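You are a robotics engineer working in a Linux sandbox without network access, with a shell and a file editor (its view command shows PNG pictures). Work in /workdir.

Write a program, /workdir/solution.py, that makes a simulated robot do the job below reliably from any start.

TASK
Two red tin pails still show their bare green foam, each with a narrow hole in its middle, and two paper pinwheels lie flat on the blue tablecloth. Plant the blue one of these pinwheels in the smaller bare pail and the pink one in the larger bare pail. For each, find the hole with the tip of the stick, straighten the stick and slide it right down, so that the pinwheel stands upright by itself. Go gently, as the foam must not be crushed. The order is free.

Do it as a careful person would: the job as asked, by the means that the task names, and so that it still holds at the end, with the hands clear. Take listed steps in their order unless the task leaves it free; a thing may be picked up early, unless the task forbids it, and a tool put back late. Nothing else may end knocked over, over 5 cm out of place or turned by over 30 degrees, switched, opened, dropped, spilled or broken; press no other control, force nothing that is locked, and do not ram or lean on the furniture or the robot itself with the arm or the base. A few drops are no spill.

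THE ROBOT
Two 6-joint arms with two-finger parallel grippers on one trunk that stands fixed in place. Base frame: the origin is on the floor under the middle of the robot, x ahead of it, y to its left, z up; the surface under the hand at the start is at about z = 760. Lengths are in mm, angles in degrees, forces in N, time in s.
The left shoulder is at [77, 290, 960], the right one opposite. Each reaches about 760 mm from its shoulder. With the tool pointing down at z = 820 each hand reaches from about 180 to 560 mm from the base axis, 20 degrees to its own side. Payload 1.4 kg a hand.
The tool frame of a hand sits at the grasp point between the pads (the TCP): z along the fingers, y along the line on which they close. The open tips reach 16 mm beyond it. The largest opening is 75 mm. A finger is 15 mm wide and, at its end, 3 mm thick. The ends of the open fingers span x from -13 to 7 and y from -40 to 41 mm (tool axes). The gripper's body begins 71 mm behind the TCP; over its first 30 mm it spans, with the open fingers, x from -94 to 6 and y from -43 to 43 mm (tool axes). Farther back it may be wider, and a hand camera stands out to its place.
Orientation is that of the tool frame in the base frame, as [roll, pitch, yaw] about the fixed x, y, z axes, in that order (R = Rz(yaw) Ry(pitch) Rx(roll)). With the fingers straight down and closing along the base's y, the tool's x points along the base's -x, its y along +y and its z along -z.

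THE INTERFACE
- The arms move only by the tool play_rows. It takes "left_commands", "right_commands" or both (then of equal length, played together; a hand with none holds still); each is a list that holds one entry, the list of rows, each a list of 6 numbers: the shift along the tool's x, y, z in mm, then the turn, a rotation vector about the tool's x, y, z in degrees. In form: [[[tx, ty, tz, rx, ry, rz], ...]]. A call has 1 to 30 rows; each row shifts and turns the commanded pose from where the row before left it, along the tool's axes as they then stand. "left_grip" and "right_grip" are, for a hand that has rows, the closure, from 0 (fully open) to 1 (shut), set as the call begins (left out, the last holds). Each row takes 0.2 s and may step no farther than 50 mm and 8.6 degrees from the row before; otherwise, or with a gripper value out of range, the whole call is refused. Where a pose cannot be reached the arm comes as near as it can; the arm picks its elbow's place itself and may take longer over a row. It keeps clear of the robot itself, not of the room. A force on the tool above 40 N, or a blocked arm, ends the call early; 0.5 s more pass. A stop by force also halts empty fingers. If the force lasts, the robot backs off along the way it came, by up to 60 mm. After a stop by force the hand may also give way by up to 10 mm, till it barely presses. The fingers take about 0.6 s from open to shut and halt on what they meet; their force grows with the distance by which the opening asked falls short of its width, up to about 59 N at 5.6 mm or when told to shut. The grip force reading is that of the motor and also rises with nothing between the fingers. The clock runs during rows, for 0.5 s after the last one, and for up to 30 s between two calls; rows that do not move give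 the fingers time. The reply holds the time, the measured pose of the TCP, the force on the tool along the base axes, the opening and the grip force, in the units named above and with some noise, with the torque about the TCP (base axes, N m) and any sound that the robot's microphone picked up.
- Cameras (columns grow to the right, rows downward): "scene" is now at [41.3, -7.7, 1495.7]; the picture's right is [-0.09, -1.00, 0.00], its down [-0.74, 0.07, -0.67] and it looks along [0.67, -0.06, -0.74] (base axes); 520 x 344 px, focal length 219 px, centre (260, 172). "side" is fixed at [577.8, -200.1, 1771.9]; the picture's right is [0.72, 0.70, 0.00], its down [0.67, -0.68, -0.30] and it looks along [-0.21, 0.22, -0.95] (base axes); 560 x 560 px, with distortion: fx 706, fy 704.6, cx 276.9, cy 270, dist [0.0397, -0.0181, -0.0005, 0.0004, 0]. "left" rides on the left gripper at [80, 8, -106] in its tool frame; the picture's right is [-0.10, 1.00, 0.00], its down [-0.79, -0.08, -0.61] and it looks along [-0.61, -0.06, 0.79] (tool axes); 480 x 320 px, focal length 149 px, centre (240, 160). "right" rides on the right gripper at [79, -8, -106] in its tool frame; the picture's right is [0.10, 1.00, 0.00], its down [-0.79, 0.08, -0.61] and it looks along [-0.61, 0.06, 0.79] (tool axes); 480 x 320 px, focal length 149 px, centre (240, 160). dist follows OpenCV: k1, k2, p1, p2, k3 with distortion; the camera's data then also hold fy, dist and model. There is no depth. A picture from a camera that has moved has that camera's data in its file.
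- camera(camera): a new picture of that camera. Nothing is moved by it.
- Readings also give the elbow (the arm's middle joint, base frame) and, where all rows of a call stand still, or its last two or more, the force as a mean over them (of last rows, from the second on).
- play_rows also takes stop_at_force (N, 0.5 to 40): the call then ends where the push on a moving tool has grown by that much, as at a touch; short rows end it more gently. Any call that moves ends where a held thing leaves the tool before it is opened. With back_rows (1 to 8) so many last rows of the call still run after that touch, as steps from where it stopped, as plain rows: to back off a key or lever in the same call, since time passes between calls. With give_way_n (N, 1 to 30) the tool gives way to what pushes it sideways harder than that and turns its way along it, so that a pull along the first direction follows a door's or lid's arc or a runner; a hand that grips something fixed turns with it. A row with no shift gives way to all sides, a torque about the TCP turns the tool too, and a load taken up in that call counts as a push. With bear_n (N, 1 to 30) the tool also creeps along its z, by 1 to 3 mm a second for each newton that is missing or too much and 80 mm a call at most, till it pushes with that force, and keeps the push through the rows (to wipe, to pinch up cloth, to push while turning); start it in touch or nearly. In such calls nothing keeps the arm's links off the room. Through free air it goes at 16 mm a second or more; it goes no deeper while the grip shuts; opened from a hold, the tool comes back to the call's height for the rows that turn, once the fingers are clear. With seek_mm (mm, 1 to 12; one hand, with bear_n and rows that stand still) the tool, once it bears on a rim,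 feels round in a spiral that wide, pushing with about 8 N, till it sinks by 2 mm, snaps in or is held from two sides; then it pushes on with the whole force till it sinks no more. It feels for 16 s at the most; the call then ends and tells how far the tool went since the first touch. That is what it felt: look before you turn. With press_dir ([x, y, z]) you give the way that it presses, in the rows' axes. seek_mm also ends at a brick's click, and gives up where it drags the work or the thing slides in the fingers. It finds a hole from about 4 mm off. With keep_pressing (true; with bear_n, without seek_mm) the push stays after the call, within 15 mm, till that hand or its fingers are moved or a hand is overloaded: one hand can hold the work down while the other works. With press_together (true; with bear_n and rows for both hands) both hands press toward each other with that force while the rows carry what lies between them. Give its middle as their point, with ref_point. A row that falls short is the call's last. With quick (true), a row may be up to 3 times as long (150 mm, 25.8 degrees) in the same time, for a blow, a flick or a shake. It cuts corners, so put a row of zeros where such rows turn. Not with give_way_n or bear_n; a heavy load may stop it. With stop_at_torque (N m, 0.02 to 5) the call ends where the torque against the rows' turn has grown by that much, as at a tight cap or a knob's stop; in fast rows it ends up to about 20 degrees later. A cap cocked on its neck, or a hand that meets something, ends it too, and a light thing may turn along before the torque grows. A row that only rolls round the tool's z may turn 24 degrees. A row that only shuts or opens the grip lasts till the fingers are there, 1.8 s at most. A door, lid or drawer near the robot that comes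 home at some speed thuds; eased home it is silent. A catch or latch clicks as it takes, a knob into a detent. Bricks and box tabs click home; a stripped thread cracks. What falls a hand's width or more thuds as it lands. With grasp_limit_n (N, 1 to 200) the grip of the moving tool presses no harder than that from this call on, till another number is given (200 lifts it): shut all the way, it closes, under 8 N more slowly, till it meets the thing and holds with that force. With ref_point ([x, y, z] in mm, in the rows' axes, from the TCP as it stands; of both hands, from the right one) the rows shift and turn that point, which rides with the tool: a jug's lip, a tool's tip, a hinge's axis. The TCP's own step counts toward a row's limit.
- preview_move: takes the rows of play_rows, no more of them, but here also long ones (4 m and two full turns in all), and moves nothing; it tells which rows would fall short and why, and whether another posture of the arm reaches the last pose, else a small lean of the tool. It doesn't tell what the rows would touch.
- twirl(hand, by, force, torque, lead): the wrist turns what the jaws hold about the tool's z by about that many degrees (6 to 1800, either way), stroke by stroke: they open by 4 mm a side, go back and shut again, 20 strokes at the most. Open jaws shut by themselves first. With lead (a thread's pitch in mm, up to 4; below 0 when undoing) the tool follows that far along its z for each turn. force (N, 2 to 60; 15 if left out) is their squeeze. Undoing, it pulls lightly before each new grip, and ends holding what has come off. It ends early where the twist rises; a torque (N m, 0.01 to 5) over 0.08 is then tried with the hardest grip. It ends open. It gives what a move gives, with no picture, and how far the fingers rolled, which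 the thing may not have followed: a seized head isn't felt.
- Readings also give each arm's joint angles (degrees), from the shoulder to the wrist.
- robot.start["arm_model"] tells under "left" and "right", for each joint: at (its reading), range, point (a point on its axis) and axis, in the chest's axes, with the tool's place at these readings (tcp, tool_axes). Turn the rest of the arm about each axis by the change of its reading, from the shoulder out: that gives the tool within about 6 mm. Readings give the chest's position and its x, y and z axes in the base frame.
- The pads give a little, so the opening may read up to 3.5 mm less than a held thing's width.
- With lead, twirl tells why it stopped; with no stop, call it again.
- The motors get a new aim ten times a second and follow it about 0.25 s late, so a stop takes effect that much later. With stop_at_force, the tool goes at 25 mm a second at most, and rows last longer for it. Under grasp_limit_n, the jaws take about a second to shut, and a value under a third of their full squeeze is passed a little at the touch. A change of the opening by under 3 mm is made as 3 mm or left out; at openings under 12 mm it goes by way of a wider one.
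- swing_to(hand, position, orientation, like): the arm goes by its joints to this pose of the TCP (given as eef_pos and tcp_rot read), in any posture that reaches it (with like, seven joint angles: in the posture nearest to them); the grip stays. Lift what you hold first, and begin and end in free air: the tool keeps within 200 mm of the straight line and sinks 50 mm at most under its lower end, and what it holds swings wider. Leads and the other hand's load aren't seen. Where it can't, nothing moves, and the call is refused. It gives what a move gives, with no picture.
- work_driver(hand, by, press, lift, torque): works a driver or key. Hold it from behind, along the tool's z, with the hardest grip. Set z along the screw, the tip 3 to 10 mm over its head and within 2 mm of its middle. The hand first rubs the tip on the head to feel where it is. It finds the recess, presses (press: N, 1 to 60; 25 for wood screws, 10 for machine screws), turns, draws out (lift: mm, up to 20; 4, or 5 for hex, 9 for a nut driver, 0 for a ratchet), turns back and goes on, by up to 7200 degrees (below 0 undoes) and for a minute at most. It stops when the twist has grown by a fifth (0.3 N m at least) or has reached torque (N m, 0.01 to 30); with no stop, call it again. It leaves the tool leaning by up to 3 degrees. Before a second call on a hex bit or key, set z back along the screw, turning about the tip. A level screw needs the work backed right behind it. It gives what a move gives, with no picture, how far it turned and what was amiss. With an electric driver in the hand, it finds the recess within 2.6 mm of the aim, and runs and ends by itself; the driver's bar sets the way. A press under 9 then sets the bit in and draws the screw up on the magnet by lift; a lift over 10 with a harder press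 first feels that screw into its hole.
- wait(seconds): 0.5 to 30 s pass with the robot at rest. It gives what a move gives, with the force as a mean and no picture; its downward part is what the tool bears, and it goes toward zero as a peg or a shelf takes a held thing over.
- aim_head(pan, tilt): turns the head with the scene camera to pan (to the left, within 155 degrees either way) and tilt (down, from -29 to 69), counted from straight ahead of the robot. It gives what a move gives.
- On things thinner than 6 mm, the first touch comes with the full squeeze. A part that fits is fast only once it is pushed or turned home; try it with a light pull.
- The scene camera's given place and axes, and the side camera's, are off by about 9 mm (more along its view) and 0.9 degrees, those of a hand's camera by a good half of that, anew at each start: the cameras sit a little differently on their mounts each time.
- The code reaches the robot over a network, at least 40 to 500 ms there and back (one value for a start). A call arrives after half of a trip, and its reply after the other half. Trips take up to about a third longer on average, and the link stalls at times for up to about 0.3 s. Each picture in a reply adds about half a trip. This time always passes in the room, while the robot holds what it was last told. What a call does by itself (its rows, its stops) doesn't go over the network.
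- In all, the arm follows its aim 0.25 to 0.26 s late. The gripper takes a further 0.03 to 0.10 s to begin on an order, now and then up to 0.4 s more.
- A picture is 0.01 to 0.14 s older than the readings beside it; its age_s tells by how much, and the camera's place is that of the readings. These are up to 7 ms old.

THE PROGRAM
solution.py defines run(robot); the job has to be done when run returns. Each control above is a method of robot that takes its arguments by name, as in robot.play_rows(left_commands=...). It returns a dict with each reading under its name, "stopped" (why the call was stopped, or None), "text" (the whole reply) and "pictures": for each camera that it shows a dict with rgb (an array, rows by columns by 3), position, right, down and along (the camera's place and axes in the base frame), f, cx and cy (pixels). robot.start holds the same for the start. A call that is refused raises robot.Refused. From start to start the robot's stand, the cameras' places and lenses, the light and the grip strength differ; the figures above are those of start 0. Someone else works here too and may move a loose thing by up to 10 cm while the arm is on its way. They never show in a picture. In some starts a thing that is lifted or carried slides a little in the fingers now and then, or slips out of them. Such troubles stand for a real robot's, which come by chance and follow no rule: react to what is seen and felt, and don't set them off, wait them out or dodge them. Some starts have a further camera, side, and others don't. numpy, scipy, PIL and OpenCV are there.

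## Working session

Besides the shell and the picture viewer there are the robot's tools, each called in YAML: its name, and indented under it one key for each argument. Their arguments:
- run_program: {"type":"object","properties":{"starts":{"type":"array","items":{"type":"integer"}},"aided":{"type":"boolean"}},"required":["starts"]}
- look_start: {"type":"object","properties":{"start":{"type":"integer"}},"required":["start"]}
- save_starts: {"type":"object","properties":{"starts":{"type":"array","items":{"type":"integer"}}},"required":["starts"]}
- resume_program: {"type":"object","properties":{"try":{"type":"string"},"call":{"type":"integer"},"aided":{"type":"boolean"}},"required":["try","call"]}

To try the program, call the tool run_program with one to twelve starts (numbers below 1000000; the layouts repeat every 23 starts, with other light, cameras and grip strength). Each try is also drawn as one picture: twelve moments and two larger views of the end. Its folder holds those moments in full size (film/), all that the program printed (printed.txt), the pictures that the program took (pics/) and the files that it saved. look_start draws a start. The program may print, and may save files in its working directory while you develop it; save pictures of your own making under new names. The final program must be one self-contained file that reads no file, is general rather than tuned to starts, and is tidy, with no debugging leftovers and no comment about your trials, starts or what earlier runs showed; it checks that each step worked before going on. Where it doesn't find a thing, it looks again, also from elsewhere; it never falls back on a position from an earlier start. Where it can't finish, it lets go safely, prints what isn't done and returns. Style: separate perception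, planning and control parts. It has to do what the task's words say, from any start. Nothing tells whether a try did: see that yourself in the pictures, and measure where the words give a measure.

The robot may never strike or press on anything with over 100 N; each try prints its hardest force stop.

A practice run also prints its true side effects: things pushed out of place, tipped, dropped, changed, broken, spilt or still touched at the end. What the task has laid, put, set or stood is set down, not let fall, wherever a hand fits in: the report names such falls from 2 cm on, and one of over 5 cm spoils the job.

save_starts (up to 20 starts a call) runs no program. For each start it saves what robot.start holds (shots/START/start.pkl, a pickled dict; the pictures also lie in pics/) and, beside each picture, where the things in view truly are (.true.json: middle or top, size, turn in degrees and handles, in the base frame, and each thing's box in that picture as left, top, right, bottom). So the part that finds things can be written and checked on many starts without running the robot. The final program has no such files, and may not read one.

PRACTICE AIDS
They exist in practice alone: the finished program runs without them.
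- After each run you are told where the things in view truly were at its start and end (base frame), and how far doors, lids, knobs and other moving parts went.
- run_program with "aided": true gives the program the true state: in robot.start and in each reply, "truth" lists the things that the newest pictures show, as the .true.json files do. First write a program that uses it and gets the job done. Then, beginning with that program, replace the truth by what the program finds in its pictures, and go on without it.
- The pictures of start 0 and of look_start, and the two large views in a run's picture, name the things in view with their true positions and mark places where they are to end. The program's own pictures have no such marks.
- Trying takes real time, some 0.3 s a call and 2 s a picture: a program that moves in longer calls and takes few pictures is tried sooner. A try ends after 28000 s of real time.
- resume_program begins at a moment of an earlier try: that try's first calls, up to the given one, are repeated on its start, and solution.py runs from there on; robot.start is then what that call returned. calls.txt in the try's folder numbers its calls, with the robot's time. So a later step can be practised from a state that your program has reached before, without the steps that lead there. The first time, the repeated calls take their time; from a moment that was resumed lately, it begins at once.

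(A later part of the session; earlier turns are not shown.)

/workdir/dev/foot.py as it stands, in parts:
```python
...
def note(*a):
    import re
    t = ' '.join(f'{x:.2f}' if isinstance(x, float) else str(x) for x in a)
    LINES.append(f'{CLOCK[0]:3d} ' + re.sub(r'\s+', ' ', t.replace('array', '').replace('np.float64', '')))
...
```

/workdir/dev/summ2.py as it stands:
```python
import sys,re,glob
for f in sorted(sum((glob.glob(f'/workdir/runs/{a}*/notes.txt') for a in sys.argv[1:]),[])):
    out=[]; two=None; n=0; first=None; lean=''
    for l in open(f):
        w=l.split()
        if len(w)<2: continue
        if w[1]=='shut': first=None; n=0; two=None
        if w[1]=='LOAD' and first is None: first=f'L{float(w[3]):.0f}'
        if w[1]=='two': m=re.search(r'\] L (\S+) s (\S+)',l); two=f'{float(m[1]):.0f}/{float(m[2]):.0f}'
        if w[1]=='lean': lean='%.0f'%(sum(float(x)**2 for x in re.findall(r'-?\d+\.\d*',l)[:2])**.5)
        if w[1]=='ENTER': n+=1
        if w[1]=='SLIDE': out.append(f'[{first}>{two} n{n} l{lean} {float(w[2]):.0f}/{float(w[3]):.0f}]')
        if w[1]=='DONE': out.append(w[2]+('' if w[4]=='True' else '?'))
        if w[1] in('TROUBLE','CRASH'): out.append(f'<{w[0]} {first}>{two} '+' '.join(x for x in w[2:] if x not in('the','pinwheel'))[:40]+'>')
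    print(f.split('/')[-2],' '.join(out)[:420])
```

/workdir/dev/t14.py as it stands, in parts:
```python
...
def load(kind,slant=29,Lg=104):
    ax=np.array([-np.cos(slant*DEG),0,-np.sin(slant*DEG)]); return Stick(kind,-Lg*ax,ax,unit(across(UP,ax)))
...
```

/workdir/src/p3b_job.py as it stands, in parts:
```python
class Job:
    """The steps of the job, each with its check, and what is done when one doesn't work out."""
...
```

```bash
cd /workdir && python3 dev/summ2.py 024; grep -H "SLIDE" runs/02[234]*/notes.txt | cut -c6-140; cat dev/view.py; ls runs/023_start4/pics | head -80 | tr '\n' ' '
```

```text
024_start12 <50 L109>93/23 pink has slid in fingers> <142 L108>105/11 stick is out of sight> <154 L108>105/11 right hand doesn't see smaller pail> <231 L109>94/24 pink has slid in fingers> [L107>110/30 n1 l6 70/68] blue <417 L111>97/23 pink has slid in fingers> <489 L111>95/24 pink has slid in fingers> [L110>109/11 n1 l6 87/16] <639 L110>109/11 pink doesn't go right down> <710 L111>96/24 pink has slid in fingers> <782 L111>96/24
024_start13 <48 L110>104/7 larger pail has moved> <54 L110>104/7 pink has slid in fingers> <103 None>None fingers missed blue> [L116>104/26 n1 l6 77/79] pink [L110>104/31 n2 l6 70/71] blue
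024_start14 <44 L114>102/27 pink has slid in fingers> [L109>109/18 n3 l6 70/69] blue <293 L114>58/31 pink has slid in fingers> [L114>101/26 n1 l6 43/42] <418 L114>101/26 pink doesn't go right down> <487 L114>50/44 pink has slid in fingers> <556 L116>None stick is out of sight> [L114>107/29 n3 l3 86/87] pink
024_start15 [L115>112/28 n1 l6 87/86] pink [L108>107/22 n3 l6 70/70] blue
024_start16 <40 L113>103/17 larger pail has moved> <61 L113>99/17 pink has slid in fingers> [L109>108/29 n2 l6 70/69] blue <260 L112>103/16 pink has slid in fingers> [L114>103/27 n2 l6 76/77] pink
024_start17 [L115>110/27 n1 l6 87/86] pink [L108>112/29 n1 l6 70/69] blue
024_start18 [L115>121/30 n1 l6 87/87] pink [L108>117/32 n1 l6 70/70] blue
024_start19 [L113>117/30 n1 l6 87/88] pink [L106>100/28 n5 l6 70/69] blue
024_start20 [L112>102/27 n1 l6 78/77] pink [L110>103/30 n5 l3 70/71] blue
024_start21 <50 L115>100/-4 larger pail has moved> <55 L115>100/-4 pink has slid in fingers> <74 L115>100/-4 left arm was stopped: out of reach> <122 L106>97/5 smaller pail has moved> [L113>114/29 n1 l6 87/87] pink [L107>105/29 n1 l6 70/68] blue
024_start22 [L114>110/27 n1 l6 87/87] pink [L110>107/28 n1 l6 70/72] blue
024_start8 <57 L114>99/25 pink has slid in fingers> [L107>98/28 n3 l6 70/70] blue <282 L114>98/26 pink has slid in fingers> <347 L114>97/26 pink has slid in fingers> <414 L114>97/26 pink has slid in fingers> <480 L113>97/26 pink has slid in fingers> <552 L113>98/26 pink has slid in fingers> <619 L113>96/26 pink has slid in fingers> <684 L114>98/26 pink has slid in fingers> <752 L114>96/27 pink has slid in fingers> <818 L115>99/
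022_start0/notes.txt: 95 SLIDE 87.00 86.58 5.27 [-0.2 -0.1 1.8] T [ 0.8 -0.4 -87. ] [0.1 0.1] m[530. 88. 872.] 0
022_start0/notes.txt:186 SLIDE 70.00 69.73 4.42 [ 0.1 -0.7 1.7] T [ -1.7 -0. -70. ] [1.1 0. ] m[ 550. -173. 855.] 0
022_start1/notes.txt:103 SLIDE 87.00 88.01 -13.23 [ 0.3 -0.3 1.8] T [ -0.6 -0.5 -87. ] [ 0.6 -0.2] m[633. 88. 872.] 0
022_start1/notes.txt:193 SLIDE 70.00 68.55 6.80 [-1.4 0.2 2.4] T [ 0. -1.1 -69. ] [-0. 0.] m[ 651. -174. 855.] 0
022_start2/notes.txt: 96 SLIDE 81.00 82.03 7.42 [0.4 0.3 3.1] T [ -1.2 -0.2 -81. ] [0.1 0.1] m[585. 90. 872.] 0
022_start2/notes.txt:224 SLIDE 70.00 70.73 6.43 [-3.6 -0.9 3.3] T [ 1. -0. -70.] [-0. 0.] m[ 600. -173. 855.] 0
022_start3/notes.txt: 91 SLIDE 83.00 83.38 4.15 [0.6 0.6 2.8] T [ -1.1 -0.2 -84. ] [0.4 0.4] m[531. 89. 872.] 0
022_start3/notes.txt:230 SLIDE 70.00 68.82 9.32 [-1.2 -0.3 4.7] T [ -1. 1.6 -69. ] [ 0. -0.6] m[ 553. -176. 854.] 0
023_start10/notes.txt:104 SLIDE 87.00 86.53 6.03 [-1.2 -0.5 2.6] T [ -0.6 1.6 -87. ] [-0.1 -0.6] m[633. 91. 872.] 0
023_start10/notes.txt:203 SLIDE 70.00 69.09 8.53 [ 0.6 -0.3 1.6] T [ 0.3 -1.3 -70. ] [-0.1 0.1] m[ 650. -176. 855.] 0
023_start11/notes.txt:102 SLIDE 87.00 87.09 7.77 [0.6 0.3 2.8] T [ 0.6 0.3 -87. ] [-0.6 -0.1] m[580. 89. 872.] 0
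023_start11/notes.txt:194 SLIDE 70.00 68.50 7.07 [0.8 0.4 1.1] T [ 1. 0.1 -69. ] [-0.4 -0.4] m[ 598. -174. 855.] 0
023_start4/notes.txt: 92 SLIDE 87.00 42.42 13.03 [-0.9 1.1 3.3] T [ 0.2 -1.1 -43.9] [-1.6 0.8] m[632. 87. 872.] 0
023_start4/notes.txt:209 SLIDE 70.00 48.51 15.48 [-1.2 -0.2 4.5] T [ 1.4 -0.7 -46.9] [-1.7 -0.1] m[ 651. -174. 855.] 0
023_start4/notes.txt:350 SLIDE 81.00 81.13 37.67 [ 0.4 -0.7 4.6] T [ -0.5 0.6 -80. ] [ 0.5 -0.6] m[629. 88. 872.] 0
023_start4/notes.txt:479 SLIDE 70.00 70.54 5.59 [-4.5 -1.7 2.2] T [ 0.5 -0.6 -68. ] [-0.6 -0.1] m[ 642. -177. 855.] 0
023_start5/notes.txt:101 SLIDE 87.00 85.31 17.58 [-0.7 -0.3 5.1] T [ 0.4 -0.6 -86. ] [-0.5 0.2] m[582. 88. 871.] 0
023_start5/notes.txt:227 SLIDE 70.00 70.88 7.39 [1.3 0.5 2.4] T [ -1.1 0.2 -67. ] [ 0.1 -0.1] m[ 600. -173. 855.] 0
023_start6/notes.txt: 97 SLIDE 84.00 85.55 6.48 [ 0.8 -0.1 1.3] T [ -0.7 -0.9 -86. ] [0.6 0.7] m[538. 88. 872.] 0
023_start6/notes.txt:185 SLIDE 70.00 68.64 4.41 [0.6 0.8 1.4] T [ -0.3 1.3 -68. ] [ 0.1 -0.1] m[ 549. -175. 855.] 0
023_start7/notes.txt:101 SLIDE 86.00 87.00 6.99 [-0.6 -0.4 1.9] T [ 0.3 1.2 -86. ] [-0.1 -0.5] m[630. 92. 872.] 0
023_start7/notes.txt:202 SLIDE 70.00 69.89 6.60 [1.3 0. 2.8] T [ -1. -0. -69.] [-0. 0.] m[ 649. -174. 855.] 0
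023_start8/notes.txt:197 SLIDE 70.00 70.10 6.75 [1.1 0.7 1.7] T [ -0.4 0.4 -70. ] [ 0.1 -0.2] m[ 601. -171. 855.] 0
023_start9/notes.txt: 91 SLIDE 79.00 79.58 5.52 [0.3 0. 1.5] T [ -0.3 -0.8 -80. ] [0.5 0.7] m[530. 90. 872.] 0
023_start9/notes.txt:248 SLIDE 70.00 69.87 4.84 [0.7 0.2 0.7] T [ -0.2 0.5 -69. ] [ 0.1 -0.2] m[ 552. -171. 855.] 0
024_start12/notes.txt:362 SLIDE 70.00 68.26 43.57 [-4.3 -1.2 7.6] T [ 1.4 1.1 -70. ] [-0.9 -0.1] m[ 604. -173. 854.] 0
024_start12/notes.txt:618 SLIDE 87.00 16.23 70.05 [-3.7 0.8 10.2] T [-10.8 -14.2 -1.7] [0.7 3.4] m[581. 89. 870.] 0
024_start13/notes.txt:208 SLIDE 77.00 78.86 6.12 [-0.8 1. 1.6] T [ -0.2 0.1 -80. ] [ 0.4 -0.4] m[596. 93. 872.] 0
024_start13/notes.txt:335 SLIDE 70.00 70.93 4.84 [-2.5 -0.4 2.4] T [ 0.4 0.8 -69. ] [ 0.2 -0.3] m[ 601. -172. 855.] 0
024_start14/notes.txt:243 SLIDE 70.00 69.26 6.36 [-4.7 0. 2.9] T [ -0.3 0.7 -70. ] [ 0.5 -0.3] m[ 602. -173. 855.] 0
024_start14/notes.txt:404 SLIDE 43.00 42.38 -0.17 [-2.8 -0.4 0.1] T [ -0.5 1.8 -41. ] [0.9 0.1] m[578. 90. 872.] 0
024_start14/notes.txt:743 SLIDE 86.00 87.02 7.38 [-1.9 0.4 2.3] T [ -1. -1.1 -86. ] [0.7 0.8] m[586. 89. 872.] 0
024_start15/notes.txt:101 SLIDE 87.00 86.24 10.37 [3.5 0.2 3. ] T [ -0.1 1.1 -87. ] [ 0.4 -0.4] m[584. 88. 872.] 0
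024_start15/notes.txt:263 SLIDE 70.00 69.92 6.87 [-1.8 -1.4 2.6] T [ 0.7 -1.2 -70. ] [-0.7 0.1] m[ 601. -172. 855.] 0
024_start16/notes.txt:209 SLIDE 70.00 69.37 5.63 [ 0.7 -0.8 2.7] T [ 1. 1. -70.] [-0. 0.] m[ 602. -174. 855.] 0
024_start16/notes.txt:410 SLIDE 76.00 77.14 4.34 [-3.2 0.8 1.4] T [ -0.6 0.4 -77. ] [0.2 0.2] m[583. 89. 872.] 0
024_start17/notes.txt: 97 SLIDE 87.00 86.35 5.46 [0.9 0. 2.4] T [ 0.2 0.5 -87. ] [-0.1 -0.2] m[584. 93. 872.] 0
024_start17/notes.txt:187 SLIDE 70.00 68.51 5.61 [ 0.4 -1.1 1.2] T [ -0.1 1.2 -69. ] [ 0. -0.5] m[ 599. -174. 855.] 0
024_start18/notes.txt:101 SLIDE 87.00 86.82 10.43 [-0.6 -0.4 2.1] T [ 0.9 0.8 -87. ] [0. 0.1] m[585. 91. 872.] 0
024_start18/notes.txt:199 SLIDE 70.00 69.99 8.43 [ 1.2 -0.3 0.7] T [ -0.1 1.1 -70. ] [ 0. -0.] m[ 598. -175. 855.] 0
024_start19/notes.txt:100 SLIDE 87.00 87.76 5.07 [-0.5 0.2 2.8] T [ -0.3 0.2 -87. ] [0.1 0.3] m[589. 90. 872.] 0
024_start19/notes.txt:325 SLIDE 70.00 69.25 5.90 [-0.2 -0.2 1.1] T [ 0.4 -0.5 -69. ] [ 0.2 -0.2] m[ 602. -170. 855.] 0
024_start20/notes.txt: 96 SLIDE 78.00 77.21 5.97 [-1.6 -0.6 1.8] T [ 0.9 0.8 -78. ] [0. 0.1] m[581. 92. 872.] 0
024_start20/notes.txt:318 SLIDE 70.00 70.95 9.37 [ 0.7 -0.2 1.4] T [ -0.2 -0.6 -70. ] [-0.7 -0.2] m[ 605. -170. 855.] 0
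024_start21/notes.txt:250 SLIDE 87.00 86.65 15.99 [-2.2 1.3 2.6] T [ 0.2 0.1 -87. ] [0.3 0.3] m[586. 92. 872.] 0
024_start21/notes.txt:347 SLIDE 70.00 68.40 3.58 [4.1 0.5 1. ] T [ -1.3 -1.7 -70. ] [0.5 0.3] m[ 600. -173. 855.] 0
024_start22/notes.txt: 98 SLIDE 87.00 86.54 6.03 [0.8 0.1 0.9] T [ 0.8 -0.5 -87. ] [-0.3 0.6] m[581. 91. 872.] 0
024_start22/notes.txt:190 SLIDE 70.00 71.81 5.79 [1.7 0.9 0.1] T [ -1. 1. -70.] [-0. 0.] m[ 601. -175. 855.] 0
024_start8/notes.txt:234 SLIDE 70.00 70.35 6.40 [ 0.2 -0.7 1.3] T [ 0.3 -0.4 -70. ] [-0.1 0.2] m[ 605. -172. 855.] 0
import sys, cv2, numpy as np
# view.py out scale cols file[:x0,y0,x1,y1] ...
out,sc,cols=sys.argv[1],float(sys.argv[2]),int(sys.argv[3]); ims=[]
for a in sys.argv[4:]:
    f,_,c=a.partition(':'); im=cv2.imread(f)
    if c: x0,y0,x1,y1=map(int,c.split(',')); im=im[y0:y1,x0:x1]
    im=cv2.resize(im,None,fx=sc,fy=sc,interpolation=cv2.INTER_CUBIC if sc>=1 else cv2.INTER_AREA)
    cv2.putText(im,f.split('/')[-1][:-4],(3,12),0,0.4,(0,255,255),1); ims.append(im)
H=max(i.shape[0] for i in ims);W=max(i.shape[1] for i in ims)
ims=[cv2.copyMakeBorder(i,0,H-i.shape[0],0,W-i.shape[1],0) for i in ims]
while len(ims)%cols: ims.append(np.zeros_like(ims[0]))
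cv2.imwrite(out,np.vstack([np.hstack(ims[i:i+cols]) for i in range(0,len(ims),cols)]))
000_left.json 000_left.png 000_right.json 000_right.png 000_scene.json 000_scene.png 000_side.json 000_side.png 005_scene.json 005_scene.png 007_scene.json 007_scene.png 011_left.json 011_left.png 015_left.json 015_left.png 018_left.json 018_left.png 037_left.json 037_left.png 040_left.json 040_left.png 043_left.json 043_left.png 047_left.json 047_left.png 048_left.json 048_left.png 051_left.json 051_left.png 052_left.json 052_left.png 057_left.json 057_left.png 061_left.json 061_left.png 064_left.json 064_left.png 065_right.json 065_right.png 078_left.json 078_left.png 079_right.json 079_right.png 087_left.json 087_left.png 088_right.json 088_right.png 110_right.json 110_right.png 147_scene.json 147_scene.png 150_right.json 150_right.png 154_right.json 154_right.png 156_right.json 156_right.png 167_right.json 167_right.png 169_right.json 169_right.png 172_right.json 172_right.png 175_right.json 175_right.png 176_right.json 176_right.png 179_right.json 179_right.png 180_right.json 180_right.png 182_right.json 182_right.png 183_right.json 183_right.png 188_right.json 188_right.png 193_right.json 193_right.png 
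```

```bash
cd /workdir && for s in 13 14 16 21; do echo == $s; grep -E "LOAD|two|TROUBLE|ENTER|SLIDE|foam|DONE|shut" runs/024_start$s/notes.txt | cut -c1-190 | head -16; done; ls runs/024_start13/pics | grep png | tr '\n' ' '; ls runs/024_start20/pics | grep png | head -24| tr '\n' ' '
```

```text
== 13
 28 shut 6.20 [-0.56 3.69 5.29]
 29 LOAD L 109.8 s 30.3 g [ 0. 0. -0.] gap 6.2 | TL 97.6 s 28.6 g [-2. -0.5 3.7]
 31 LOAD L 110.0 s 29.8 g [ 0. 0. -0.] gap 6.2 | TL 99.1 s 28.5 g [-1.7 -1.1 3.1]
 33 LOAD L 110.0 s 29.8 g [ 0. 0. -0.] gap 6.6 | TL 98.2 s 9.1 g [-1. -0.4 6. ]
 36 LOAD L 110.0 s 29.8 g [ 0. 0. -0.] gap 6.6 | TL 110.4 s 6.9 g [-0.3 1.7 3.4]
 37 foam [ 5.25 -7.72 0. ] -50.00 [ 0.25 3.49 98.79 30.9 49.12 -35.69]
 48 two [-26.05 33.78 15.58] [(1.17), (0.83)] [False, True] L 103.9 s 7.0 g [ 0.3 -7.8 -2.5] gap 6.6 | TL 115.7 s 5.8 g [0. 4. 2.8]
 48 TROUBLE the larger pail has moved
 54 TROUBLE the pink pinwheel has slid in the fingers
101 shut 0.00 [-1.92 -2.51 19.31]
103 TROUBLE the fingers missed the blue pinwheel
136 shut 5.40 [ 0.5 -5.04 0.63]
137 LOAD L 115.8 s 28.8 g [-0. -0. 0.] gap 5.4 | TL 100.9 s 28.1 g [ 0.9 -3.2 -1.9]
139 LOAD L 115.8 s 28.9 g [ 0. -0. 0.] gap 5.4 | TL 102.6 s 28.1 g [ 0.9 -2.2 -1.9]
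141 LOAD L 115.7 s 28.9 g [-0. -0. 0.] gap 5.6 | TL 103.1 s 27.7 g [ 1.1 -1.8 -2.2]
144 LOAD L 115.7 s 28.9 g [-0. -0. 0.] gap 5.6 | TL 112.8 s 23.8 g [ 3.6 1.8 -7.7]
== 14
 23 shut 5.80 [ 0.42 -0.08 -7.26]
 24 LOAD L 114.3 s 29.4 g [ 0. 0. -0.] gap 5.8 | TL 94.2 s 29.3 g [ 4.1 -1.7 -7.3]
 26 LOAD L 114.1 s 29.1 g [ 0. 0. -0.] gap 5.8 | TL 96.0 s 29.5 g [ 4. -0.6 -7.1]
 28 LOAD L 114.3 s 29.0 g [ 0. 0. -0.] gap 5.8 | TL 94.4 s 29.3 g [ 4.4 -0.2 -7.8]
 31 LOAD L 114.2 s 29.0 g [ 0. 0. -0.] gap 5.8 | TL 89.4 s 28.6 g [ 5. -1.7 -9. ]
 32 foam [-29.67 -10.89 0. ] -40.00 [ 5.17 0.52 102.21 23.19 60.92 -21.36]
 34 LOAD L 114.3 s 29.0 g [ 0. 0. -0.] gap 5.8 | TL 90.0 s 28.3 g [ 4.2 -4. -7.6]
 35 foam [0.95 5.31 0. ] -50.00 [ 1.67 1.4 98.58 30.1 49.47 -32.27]
 44 two [-9.64 14.02 13.3 ] [(0.98), (0.84)] [True, True] L 101.5 s 27.1 g [ 6.2 -5. -12.1] gap 5.8 | TL 89.6 s 28.3 g [ 4.1 -3.4 -7.5]
 44 TROUBLE the pink pinwheel has slid in the fingers
104 shut 6.50 [-1.35 -2.24 -0.35]
105 LOAD L 108.7 s 29.3 g [ 0. 0. -0.] gap 6.5 | TL 106.6 s 29.0 g [ 1.2 0.9 -2.1]
107 LOAD L 108.7 s 29.3 g [0. 0. 0.] gap 6.5 | TL 108.1 s 29.0 g [ 1.4 0.5 -2.4]
109 LOAD L 108.7 s 29.3 g [0. 0. 0.] gap 6.6 | TL 109.1 s 16.8 g [ 0.4 0.4 -1.2]
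112 LOAD L 108.7 s 29.3 g [0. 0. 0.] gap 6.5 | TL 113.5 s 16.8 g [-0.3 -0.2 0.9]
113 foam [-38.03 -4.89 0. ] 30.00 [ -1.32 0.67 106.44 17.28 63.3 -16.63]
== 16
 22 shut 5.40 [-0.62 1.15 -5.47]
 23 LOAD L 113.3 s 29.9 g [-0. 0. 0.] gap 5.4 | TL 98.4 s 29.4 g [ 3.4 -1.6 -6.2]
 25 LOAD L 113.3 s 29.9 g [-0. 0. 0.] gap 5.8 | TL 102.3 s 19.0 g [ 2.1 -0. -6.1]
 27 LOAD L 113.3 s 29.9 g [-0. 0. 0.] gap 5.8 | TL 101.4 s 19.4 g [ 1.9 0.7 -5.5]
 30 LOAD L 113.3 s 29.9 g [-0. 0. 0.] gap 5.8 | TL 100.2 s 18.3 g [ 3. -1.4 -9.2]
 31 foam [9.7 2.97 0. ] -40.00 [ 7.9 -2.06 104.52 22.49 63.29 -16.13]
 40 two [-18. 14.41 11.07] [(1.09), (0.77)] [False, True] L 103.4 s 16.7 g [-0.4 0.2 1.3] gap 5.8 | TL 99.5 s 18.1 g [ 3. -2. -9.4]
 40 TROUBLE the larger pail has moved
 47 LOAD L 103.4 s 16.7 g [-0.4 0.2 1.3] gap 5.8 | TL 100.0 s 17.8 g [ 2.6 -3.1 -8.2]
 48 foam [-11.97 18.94 0. ] -50.00 [ -1.19 0.88 112.86 2.93 42.23 -19.24]
 50 LOAD L 103.4 s 16.7 g [-0.4 0.2 1.3] gap 5.8 | TL 99.5 s 18.3 g [ 2.6 -2.4 -7.8]
 51 foam [-5.77 -2.91 0. ] -50.00 [ -4.47 -1.51 114.75 4.19 39.38 -21.41]
 61 two [-10.19 13.48 4.36] [(1.01), (0.95)] [False, True] L 99.0 s 17.3 g [ 5. 0.7 -15.9] gap 5.8 | TL 99.6 s 18.0 g [ 2.8 -2. -8.6]
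 61 TROUBLE the pink pinwheel has slid in the fingers
108 shut 5.80 [-0.39 -2.67 -4.06]
109 LOAD L 109.4 s 29.2 g [0. 0. 0.] gap 5.8 | TL 106.3 s 29.3 g [ 3.1 0. -5.5]
== 21
 29 shut 6.10 [-1.48 4.49 -0.06]
 30 LOAD L 114.8 s 29.6 g [-0. 0. 0.] gap 6.1 | TL 113.9 s 28.1 g [ 1.9 0.9 -3.6]
 32 LOAD L 114.8 s 29.6 g [-0. 0. 0.] gap 6.1 | TL 116.4 s 27.6 g [ 2.4 0.6 -4.6]
 34 LOAD L 114.8 s 29.6 g [-0. 0. 0.] gap 6.7 | TL 116.9 s -0.1 g [-0. 1.9 1.2]
 37 LOAD L 114.8 s 29.6 g [-0. 0. 0.] gap 6.7 | TL 116.4 s -0.3 g [-0. -1. -0.4]
 38 foam [ 12.23 -13.2 0. ] -50.00 [ -0.11 3.41 97.34 32.16 48.77 -30.71]
 40 LOAD L 114.8 s 29.6 g [-0. 0. 0.] gap 6.7 | TL 116.4 s -0.6 g [-0. -1. -1.4]
 41 foam [2.69 2.27 0. ] -40.00 [ 8.32 -1.7 103.41 22.98 62.44 -17.99]
 50 two [-30.24 21.82 18.48] [(1.07), (0.7)] [False, True] L 100.3 s -3.6 g [ 1.3 -3.3 21.4] gap 6.7 | TL 115.9 s -1.5 g [0. 0.7 1.4]
 50 TROUBLE the larger pail has moved
 55 TROUBLE the pink pinwheel has slid in the fingers
 74 TROUBLE the left arm was stopped: out of reach
103 shut 6.10 [-1.73 -0.84 0.07]
104 LOAD L 106.0 s 29.7 g [0. 0. 0.] gap 6.1 | TL 107.8 s 29.5 g [ 1.1 1.3 -1.9]
106 LOAD L 106.0 s 29.7 g [-0. 0. 0.] gap 6.1 | TL 109.0 s 29.5 g [ 1.4 0.6 -2.4]
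108 LOAD L 106.0 s 29.7 g [-0. 0. 0.] gap 6.7 | TL 109.5 s 6.3 g [-0.2 -0.2 2. ]
000_left.png 000_right.png 000_scene.png 000_side.png 005_scene.png 010_left.png 012_left.png 016_left.png 037_left.png 039_left.png 043_left.png 047_left.png 048_left.png 054_left.png 059_left.png 062_left.png 063_right.png 071_scene.png 098_scene.png 102_right.png 105_right.png 108_right.png 127_right.png 133_scene.png 138_left.png 143_left.png 147_left.png 166_left.png 168_left.png 171_left.png 174_left.png 176_left.png 178_left.png 179_left.png 181_left.png 182_left.png 187_left.png 189_left.png 191_left.png 192_right.png 204_left.png 205_right.png 211_left.png 212_right.png 243_right.png 246_right.png 253_scene.png 256_right.png 259_right.png 262_right.png 273_right.png 275_right.png 277_right.png 281_right.png 282_right.png 284_right.png 285_right.png 289_right.png 293_right.png 295_right.png 296_left.png 309_right.png 310_left.png 315_right.png 316_left.png 328_right.png 329_left.png 341_right.png 342_left.png 349_right.png 350_left.png 377_left.png 380_left.png 000_left.png 000_right.png 000_scene.png 000_side.png 006_scene.png 010_left.png 012_left.png 016_left.png 037_left.png 039_left.png 042_left.png 046_left.png 047_left.png 053_left.png 057_left.png 059_left.png 060_right.png 074_left.png 075_right.png 082_left.png 083_right.png 115_right.png 119_right.png 126_scene.png 
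```

```bash
cd /workdir && python3 dev/view.py dev/m.png 2 2 runs/024_start20/pics/115_right.png runs/024_start13/pics/243_right.png runs/024_start13/pics/043_left.png runs/024_start13/pics/047_left.png
```

```text
(no output)
```

View /workdir/dev/m.png

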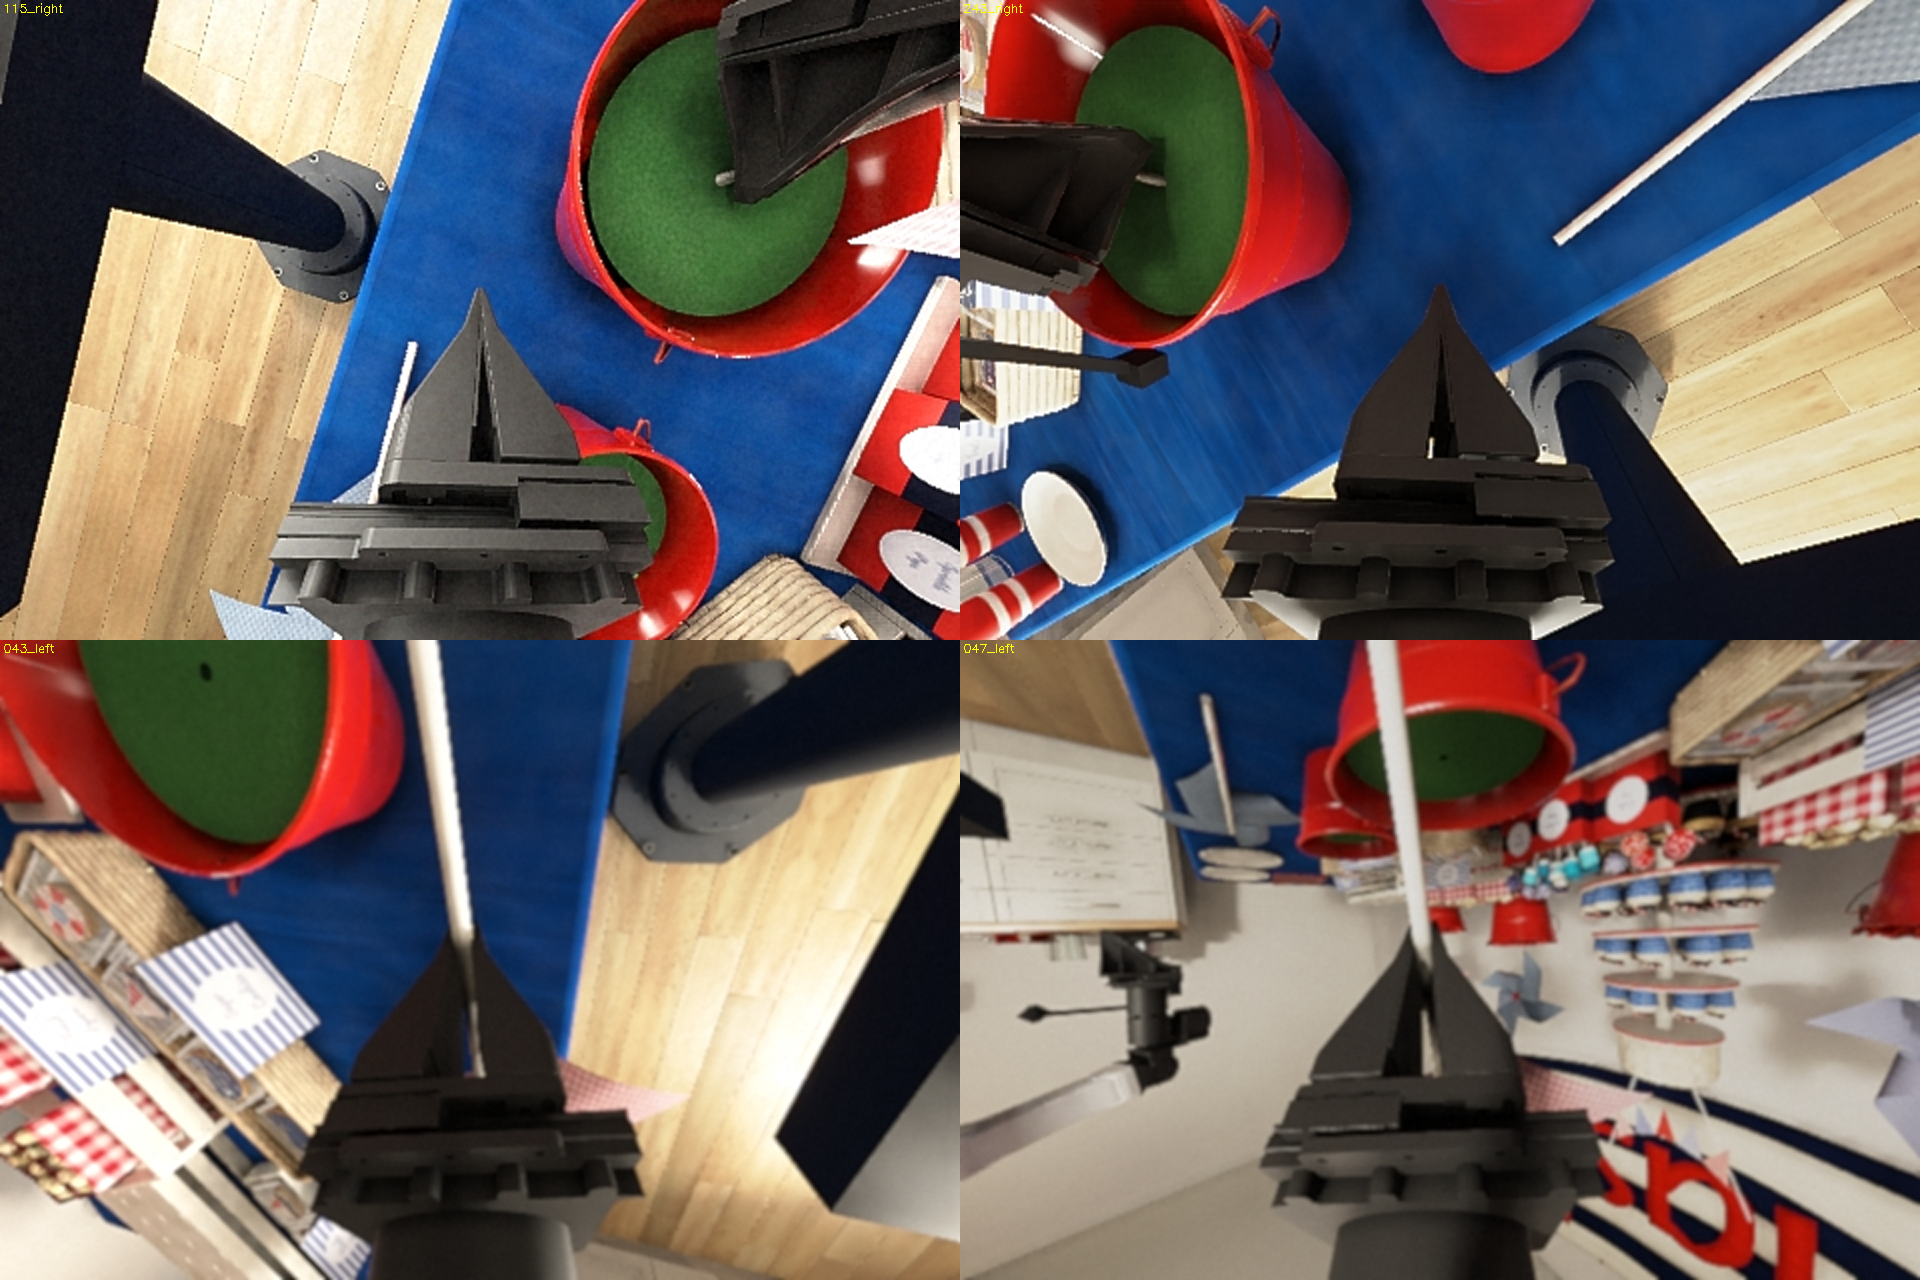

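```bash
cd /workdir && cat build.sh && cat > dev/x30.py <<'E'
_dir = depth_in_reach
def depth_in_reach(chain, load):
    note('model', _dir(chain, load))
    return load.kind.pail.hole_depth
def _rel(self, holder):
    raise SystemExit
_sd = Job.slide_down
def _slide(self, holder, seen):
    try: _sd(self, holder, seen)
    except Trouble as t: note('TROUBLE', t)
    self.robot.camera(camera='scene'); raise KeyError('end')
Job.slide_down = _slide
E
./build.sh dev dev/x30.py
```

```text
#!/bin/bash
# ./build.sh dev [extra.py] | final
cd /workdir
if [ "$1" = final ]; then cat src/p*.py | grep -v '#DEV$' > solution.py; else cat src/p*.py $2 dev/foot.py > solution.py; fi
python3 -c "import ast;ast.parse(open('solution.py').read())" && wc -l solution.py
1538 solution.py
```

run_program:
  starts: [8,12,16]
  aided: true

```text
start 8: the program ran to its end; ended at 213 s after 165 calls; force stops 0; side effects: pinwheel f is still touched; picture: runs/025_start8/film.png
truly, at the start (base frame, mm): small blue pinwheel middle [432.0, -240.0, 793.0], turned 5.0 degrees; medium pink pinwheel middle [485.0, 251.0, 797.0], turned -172.0 degrees; right small pinwheel vanes middle [443.0, -372.0, 790.0], turned to 7.3 degrees (shut 0.0, open 360.0); floral foam block middle [580.0, 90.0, 818.0], turned -88.0 degrees; medium tin pail middle [580.0, 90.0, 831.0], turned -90.0 degrees; left medium pail handle middle [628.0, 90.0, 828.0], turned to -0.0 degrees (shut 0.0, open 276.0); left medium pinwheel vanes middle [465.0, 392.0, 793.0], turned to 9.2 degrees (shut 0.0, open 360.0); side plate middle [480.0, -740.0, 770.0], turned -90.0 degrees
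truly, at the end (base frame, mm): small blue pinwheel middle [605.0, -173.0, 930.0], turned 127.0 degrees; medium pink pinwheel middle [485.0, 251.0, 797.0], turned -172.0 degrees; right small pail handle middle [641.0, -175.0, 827.0], turned to -0.0 degrees (shut 0.0, open 266.0); floral foam block middle [605.0, -173.0, 810.0], turned -91.0 degrees; small tin pail middle [600.0, -175.0, 823.0], turned -90.0 degrees; right small pinwheel vanes middle [626.0, -156.0, 1060.0], turned to 10.0 degrees (shut 0.0, open 360.0); floral foam block middle [580.0, 90.0, 818.0], turned -88.0 degrees; medium tin pail middle [580.0, 90.0, 831.0], turned -90.0 degrees; left medium pail handle middle [628.0, 90.0, 828.0], turned to -0.0 degrees (shut 0.0, open 276.0); striped menu card middle [727.0, -454.0, 799.0], turned -121.0 degrees; wrapped sailboat biscuit middle [927.0, -285.0, 831.0], turned -123.0 degrees; wrapped lifebuoy biscuit middle [867.0, -387.0, 831.0], turned -122.0 degrees; long woven basket middle [836.0, -436.0, 797.0], turned -121.0 degrees; marshmallow pop middle [973.0, -78.0, 872.0], turned -89.0 degrees; wrapped whale biscuit middle [804.0, -485.0, 831.0], turned -119.0 degrees; marshmallow pop middle [973.0, -53.0, 868.0], turned -89.0 degrees
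truly, parts that move: right small pinwheel vanes turns from 0 (shut) to 360 (open) degrees: 7.3 at the start, 6.7 to 10 on the way, 10 at the end; left medium pail handle turns from 0 (shut) to 276 (open) degrees: -0 at the start, -0 to -0 on the way, -0 at the end; left medium pinwheel vanes turns from 0 (shut) to 360 (open) degrees: 9.2 at the start, 9.2 to 9.2 on the way, 9.2 at the end; right small pail handle turns from 0 (shut) to 266 (open) degrees: -0 at the start, -0 to -0 on the way, -0 at the end
  9 TROUBLE the pink pinwheel isn't where it was
165 CRASH all last): File "solution.py", line 1532, in run try: main(Recorder(robot)) ~~~~^^^^^^^^^^^^^^^^^ Fi

start 12: the program ran to its end; ended at 163 s after 146 calls; force stops 0; side effects: foam c is still touched; pinwheel c is still touched; picture: runs/025_start12/film.png
truly, at the start (base frame, mm): small blue pinwheel middle [432.0, -240.0, 793.0], turned 5.0 degrees; medium pink pinwheel middle [485.0, 251.0, 797.0], turned -172.0 degrees; right small pinwheel vanes middle [443.0, -372.0, 790.0], turned to 7.3 degrees (shut 0.0, open 360.0); floral foam block middle [580.0, 90.0, 818.0], turned -88.0 degrees; medium tin pail middle [580.0, 90.0, 831.0], turned -90.0 degrees; floral foam block middle [600.0, -175.0, 810.0], turned -90.0 degrees; small tin pail middle [600.0, -175.0, 823.0], turned -90.0 degrees; right small pail handle middle [641.0, -175.0, 827.0], turned to -0.0 degrees (shut 0.0, open 266.0); left medium pail handle middle [628.0, 90.0, 828.0], turned to -0.0 degrees (shut 0.0, open 276.0); left medium pinwheel vanes middle [465.0, 392.0, 793.0], turned to 9.2 degrees (shut 0.0, open 360.0)
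truly, at the end (base frame, mm): small blue pinwheel middle [432.0, -240.0, 793.0], turned 5.0 degrees; medium pink pinwheel middle [584.0, 87.0, 944.0], turned 47.0 degrees; floral foam block middle [585.0, 86.0, 817.0], turned -87.0 degrees; medium tin pail middle [581.0, 90.0, 831.0], turned -90.0 degrees; left medium pail handle middle [629.0, 90.0, 828.0], turned to -0.0 degrees (shut 0.0, open 276.0); left medium pinwheel vanes middle [604.0, 70.0, 1084.0], turned to 10.6 degrees (shut 0.0, open 360.0); floral foam block middle [600.0, -175.0, 810.0], turned -90.0 degrees; small tin pail middle [600.0, -175.0, 823.0], turned -90.0 degrees; right small pail handle middle [641.0, -175.0, 827.0], turned to -0.0 degrees (shut 0.0, open 266.0); striped menu card middle [744.0, 356.0, 802.0], turned -55.0 degrees; wrapped lifebuoy biscuit middle [903.0, 256.0, 831.0], turned -54.0 degrees; wrapped whale biscuit middle [905.0, 257.0, 813.0], turned -56.0 degrees; wrapped sailboat biscuit middle [836.0, 353.0, 831.0], turned -54.0 degrees; wrapped sailboat biscuit middle [907.0, 257.0, 795.0], turned -55.0 degrees; wrapped lifebuoy biscuit middle [837.0, 353.0, 813.0], turned -53.0 degrees; right small pinwheel vanes middle [443.0, -372.0, 790.0], turned to 7.3 degrees (shut 0.0, open 360.0)
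truly, parts that move: right small pinwheel vanes turns from 0 (shut) to 360 (open) degrees: 7.3 at the start, 7.3 to 7.3 on the way, 7.3 at the end; right small pail handle turns from 0 (shut) to 266 (open) degrees: -0 at the start, -0 to -0 on the way, -0 at the end; left medium pail handle turns from 0 (shut) to 276 (open) degrees: -0 at the start, -0 to -0 on the way, -0 at the end; left medium pinwheel vanes turns from 0 (shut) to 360 (open) degrees: 9.2 at the start, 9.2 to 11.5 on the way, 10.6 at the end
146 CRASH all last): File "solution.py", line 1532, in run try: main(Recorder(robot)) ~~~~^^^^^^^^^^^^^^^^^ Fi

start 16: the program ran to its end; ended at 159 s after 100 calls; force stops 0; side effects: pinwheel c is still touched; picture: runs/025_start16/film.png
truly, at the start (base frame, mm): small blue pinwheel middle [432.0, -240.0, 793.0], turned 5.0 degrees; medium pink pinwheel middle [485.0, 251.0, 797.0], turned -172.0 degrees; right small pinwheel vanes middle [443.0, -372.0, 790.0], turned to 7.3 degrees (shut 0.0, open 360.0); floral foam block middle [580.0, 90.0, 818.0], turned -88.0 degrees; medium tin pail middle [580.0, 90.0, 831.0], turned -90.0 degrees; left medium pail handle middle [628.0, 90.0, 828.0], turned to -0.0 degrees (shut 0.0, open 276.0); left medium pinwheel vanes middle [465.0, 392.0, 793.0], turned to 9.2 degrees (shut 0.0, open 360.0); side plate middle [480.0, -740.0, 770.0], turned -90.0 degrees
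truly, at the end (base frame, mm): small blue pinwheel middle [432.0, -240.0, 793.0], turned 5.0 degrees; medium pink pinwheel middle [580.0, 90.0, 940.0], turned 74.0 degrees; floral foam block middle [579.0, 89.0, 818.0], turned -89.0 degrees; medium tin pail middle [580.0, 90.0, 831.0], turned -90.0 degrees; left medium pail handle middle [628.0, 90.0, 828.0], turned to -0.0 degrees (shut 0.0, open 276.0); left medium pinwheel vanes middle [608.0, 83.0, 1079.0], turned to 8.3 degrees (shut 0.0, open 360.0); floral foam block middle [600.0, -175.0, 810.0], turned -90.0 degrees; small tin pail middle [600.0, -175.0, 823.0], turned -90.0 degrees; right small pail handle middle [641.0, -175.0, 827.0], turned to -0.0 degrees (shut 0.0, open 266.0); striped menu card middle [744.0, 356.0, 802.0], turned -55.0 degrees; right small pinwheel vanes middle [443.0, -372.0, 790.0], turned to 7.3 degrees (shut 0.0, open 360.0); wrapped lifebuoy biscuit middle [903.0, 256.0, 831.0], turned -54.0 degrees; wrapped sailboat biscuit middle [836.0, 353.0, 831.0], turned -54.0 degrees; wrapped whale biscuit middle [905.0, 257.0, 813.0], turned -56.0 degrees; marshmallow pop middle [973.0, 16.0, 868.0], turned -91.0 degrees; long woven basket middle [802.0, 402.0, 797.0], turned -55.0 degrees
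truly, parts that move: right small pinwheel vanes turns from 0 (shut) to 360 (open) degrees: 7.3 at the start, 7.3 to 7.3 on the way, 7.3 at the end; left medium pail handle turns from 0 (shut) to 276 (open) degrees: -0 at the start, -0 to -0 on the way, -0 at the end; left medium pinwheel vanes turns from 0 (shut) to 360 (open) degrees: 9.2 at the start, 8.3 to 9.2 on the way, 8.3 at the end; right small pail handle turns from 0 (shut) to 266 (open) degrees: -0 at the start, -0 to -0 on the way, -0 at the end
100 CRASH all last): File "solution.py", line 1532, in run try: main(Recorder(robot)) ~~~~^^^^^^^^^^^^^^^^^ Fi
```

```bash
cd /workdir && for s in 8 12 16; do echo == $s; grep -E "survey|stick|two|TROUBLE|ENTER|SLIDE|model" runs/025_start$s/notes.txt | cut -c1-190 | head -22; done; grep -E " steer " runs/025_start12/notes.txt | tail -22 | cut -c1-150; ls runs/025_start12/pics | tail -5;  ls runs/025_start8/pics | head -16
```

```text
== 8
  4 survey {'larger pail': ([602.83, 81.78, 869.6 ]), 'smaller pail': ([ 615.03, -180.56, 854.29])} {'blue pinwheel': (([ 439.69, -102.02, 764. ]), ([ 0.08, -0.98, 0.18])), 'pink pinwheel': 
  7 stick [-15.13 -40.87 0. ] 0.85
  9 TROUBLE the pink pinwheel isn't where it was
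 13 survey {'larger pail': ([602.97, 81.84, 869.56]), 'smaller pail': ([ 614.92, -180.49, 854.33])} {'blue pinwheel': (([ 439.67, -102.04, 764. ]), ([ 0.08, -0.98, 0.18])), 'pink pinwheel': 
 16 stick [-24.01 14.28 0. ] 0.84
 19 stick [ 2.01 -1.74 0. ] 0.95
 21 stick [-0.39 1.69 0. ] 0.99
 36 model 70.00
 50 two [-7.78 -7.34 7.65] [(0.94), (0.83)] [True, True] L 98.8 s 27.6 g [ 3. -0.8 -5.7] gap 5.7 | TL 96.7 s 28.3 g [ 4.2 -0.7 -7.7]
 50 model 70.00
 64 two [-0.46 -0.42 0.51] [(0.98), (0.93)] [True, True] L 98.4 s 27.8 g [ 3.5 -0.8 -6.7] gap 5.7 | TL 97.5 s 28.1 g [ 3.8 0.7 -7.2]
 70 two [-0.69 -0.74 0.8 ] [(0.98), (0.93)] [True, True] L 97.6 s 28.2 g [ 4.4 -0.9 -8.2] gap 5.7 | TL 97.1 s 28.1 g [ 3.6 1.9 -6.7]
 78 ENTER False [ 3.73 1.59 -0.87]
 81 two [-0.46 -0.3 0.41] [(0.98), (0.92)] [True, True] L 97.2 s 28.3 g [ 4.7 -1. -8.8] gap 5.7 | TL 98.7 s 27.9 g [ 3.8 1.7 -7.1]
 81 model 70.00
 94 two [ 0.31 0.2 -0.31] [(0.97), (0.9)] [True, True] L 97.5 s 28.2 g [ 4.4 -0.8 -8.3] gap 5.7 | TL 98.1 s 27.9 g [ 3.7 1.7 -6.9]
104 two [ 0.15 0.09 -0.22] [(0.98), (0.96)] [True, True] L 97.7 s 28.1 g [ 4.3 -0.8 -8. ] gap 5.7 | TL 97.2 s 28.0 g [ 3.9 2. -7.3]
112 ENTER False [ 3.94 0.59 -2.16]
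115 two [-0.45 -0.29 0.35] [(0.97), (0.93)] [True, True] L 97.4 s 28.1 g [ 4.5 -0.9 -8.5] gap 5.7 | TL 98.4 s 28.0 g [ 3.6 0.9 -6.8]
115 model 70.00
132 two [ 0.33 0.24 -0.36] [(0.98), (0.93)] [True, True] L 97.8 s 27.9 g [ 4.2 -0.8 -7.9] gap 5.7 | TL 97.4 s 27.9 g [ 4. 1. -7.6]
138 two [-0.12 -0.09 0.01] [(0.97), (0.93)] [True, True] L 97.8 s 28.1 g [ 4.4 -0.9 -8.3] gap 5.7 | TL 97.2 s 27.7 g [ 4.3 0.7 -8.1]
== 12
  4 survey {'larger pail': ([589.08, 101.5 , 871.66]), 'smaller pail': ([ 609.52, -160.93, 854.29])} {'blue pinwheel': (([431.74, -83.11, 764. ]), ([ 0.09, -0.98, 0.18])), 'pink pinwheel': (
  7 stick [ 10.42 -45.07 0. ] 1.00
  9 stick [-6.62 4.89 0. ] 0.92
 11 stick [-1.35 1.13 0. ] 0.96
 30 model 87.00
 34 model 87.00
 37 model 87.00
 49 two [-10.38 21.69 17.68] [(0.99), (0.62)] [True, True] L 95.1 s 23.5 g [ 5.5 -2.2 -12.5] gap 5.9 | TL 108.8 s 19.1 g [-0.8 3.7 2.3]
 49 model 21.00
 63 two [-1.25 2.28 1.87] [(0.97), (0.99)] [True, True] L 93.4 s 23.7 g [ 6.8 -1.3 -15.4] gap 5.9 | TL 107.9 s 19.6 g [-1.3 4.2 3.5]
 70 two [ 0.75 -1.19 -0.9 ] [(0.97), (1.0)] [True, True] L 94.2 s 23.5 g [ 5.9 -1.4 -13.6] gap 5.9 | TL 108.9 s 19.5 g [-1.3 3.9 3.5]
 79 ENTER False [ 2.19 -2.74 -2.22]
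 82 two [ 0.24 -1.53 -1.01] [(0.98), (1.0)] [True, True] L 95.3 s 23.2 g [ 5. -1.9 -11.8] gap 5.9 | TL 108.6 s 19.0 g [-1.3 5.2 3.7]
 82 model 21.00
 94 two [ 1. -2.5 -1.98] [(0.98), (0.99)] [True, True] L 97.2 s 22.2 g [ 3.2 -2.1 -7.8] gap 5.9 | TL 109.3 s 19.4 g [-1. 4.5 3. ]
102 two [-1.68 4.71 3.4 ] [(0.97), (0.96)] [True, True] L 94.0 s 23.4 g [ 6.2 -1.4 -14.3] gap 5.9 | TL 109.3 s 19.3 g [-0.8 5.7 2.2]
113 ENTER True [-0.13 -0.55 -7.32]
113 model 17.00
145 SLIDE 87.00 85.99 38.32 [-2.2 0.9 8.9] T [ 0.4 -2. -83. ] [-0.5 1.1] m[585. 86. 872.] 0
== 16
  4 survey {'larger pail': ([587.86, 79.32, 870.95]), 'smaller pail': ([ 607.15, -185.42, 854.93])} {'blue pinwheel': (([ 429.75, -107.67, 764. ]), ([ 0.09, -0.98, 0.18])), 'pink pinwheel': 
  7 stick [-16.93 -3.28 0. ] 0.73
 10 stick [2.11 1.68 0. ] 0.95
 13 stick [-0.57 -1. 0. ] 0.97
 32 model 87.00
 49 two [-6.87 6.07 7.28] [(0.97), (0.93)] [True, True] L 106.4 s 27.3 g [ 1.9 0.7 -3.8] gap 6.1 | TL 101.6 s 28.4 g [ 2.6 -3.2 -4.9]
 49 model 87.00
 62 two [-1.21 1.05 1.38] [(0.97), (0.98)] [True, True] L 105.1 s 27.6 g [ 3.1 0.8 -5.9] gap 6.1 | TL 101.5 s 28.6 g [ 2.2 -2.9 -4.1]
 69 two [ 0.4 -0.29 -0.48] [(0.97), (1.01)] [True, True] L 105.6 s 27.5 g [ 2.7 0.8 -5.2] gap 6.1 | TL 102.2 s 28.0 g [ 2.5 -3.9 -4.7]
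 75 ENTER True [-0.7 -0.15 -6.05]
 75 model 87.00
 99 SLIDE 87.00 87.35 6.24 [-2.8 0.6 2.6] T [ 0.6 -0.2 -87. ] [0.1 0.5] m[579. 89. 872.] 0
123  steer left [ -1.09 0.16 -42.09] [0.05 0.49 0.12] lag 5.89 [-3.5 -0.3 2. ]
124  steer left [ -1.11 0.26 -39.9 ] [-0.01 0.38 0.11] lag 7.21 [ 0.8 -0.6 2.1]
125  steer left [ -0.27 0.44 -35.4 ] [0.04 0.3 0.09] lag 6.21 [0.4 0. 1.8]
126  steer left [ -0.72 0.02 -32.9 ] [0.03 0.32 0.1 ] lag 7.21 [0.7 0.3 2.1]
127  steer left [ -1.07 -0.16 -29. ] [0.04 0.3 0.09] lag 6.81 [ 2.4 -0.8 1.2]
128  steer left [ -0.24 -0.02 -26.12] [0. 0.16 0.07] lag 7.43 [ 0.4 -0.2 2.1]
129  steer left [ 0.01 0.05 -22.82] [-0.01 0.19 0.08] lag 7.63 [ 0.7 -1.1 1.6]
130  steer left [ -0.17 -0.26 -18.14] [-0.02 -0. 0.05] lag 6.44 [-1.6 -0.4 1. ]
131  steer left [ 0.07 1.01 -15.54] [-0.04 0.03 0.16] lag 7.34 [-4. 1.7 2. ]
132  steer left [ 0.21 0.35 -12.62] [-0.01 0.19 0.08] lag 7.93 [0.7 0.2 1.6]
133  steer left [ 0.28 0.42 -8.14] [-0.04 0.03 0.06] lag 6.94 [0.4 0.6 1.8]
134  steer left [-0.2 -0.09 -6.12] [0.02 0.13 0.07] lag 8.43 [ 0.2 -0.4 2.3]
135  steer left [-1.74 0.37 -5.77] [0.19 0.45 0.2 ] lag 11.58 [-1.7 0.4 1.5]
136  steer left [-2.18 0.76 -4.94] [0.3 0.66 0.22] lag 14.25 [-1.1 1.3 3.8]
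137  steer left [-1.84 1.44 -4.44] [0.35 0.57 0.21] lag 17.25 [-2.2 0.2 4.6]
138  steer left [-2.08 1.82 -4.1 ] [0.58 0.77 0.32] lag 20.41 [-2.3 1.1 5.7]
139  steer left [-2.21 1.84 -3.49] [0.65 0.85 0.32] lag 23.30 [-2.5 0.8 5.3]
140  steer left [-2.23 1.9 -3.07] [0.87 0.86 0.4 ] lag 26.38 [-6.6 1.8 5.5]
141  steer left [-2.79 1.84 -2.75] [1.02 1.01 0.51] lag 29.55 [-6.1 1.8 6.8]
142  steer left [-2.79 2.18 -2.24] [0.99 1.06 0.62] lag 32.55 [-3.5 1.6 7.2]
143  steer left [-2.8 3.36 -2.03] [1.04 1.19 0.64] lag 35.84 [-1.4 1.7 5.9]
144  steer left [-2.99 2.98 -1.01] [1.18 1.36 0.65] lag 38.32 [-2.2 0.9 8.9]
122_right.png
169_right.json
169_right.png
170_scene.json
170_scene.png
000_left.json
000_left.png
000_right.json
000_right.png
000_scene.json
000_scene.png
000_side.json
000_side.png
005_scene.json
005_scene.png
009_left.json
009_left.png
011_left.json
011_left.png
017_scene.json
017_scene.png
```

```bash
cd /workdir && python3 dev/view.py dev/m.png 2 2 runs/025_start12/pics/169_right.png runs/025_start12/pics/170_scene.png runs/025_start8/pics/009_left.png runs/025_start8/pics/011_left.png
```

```text
(no output)
```

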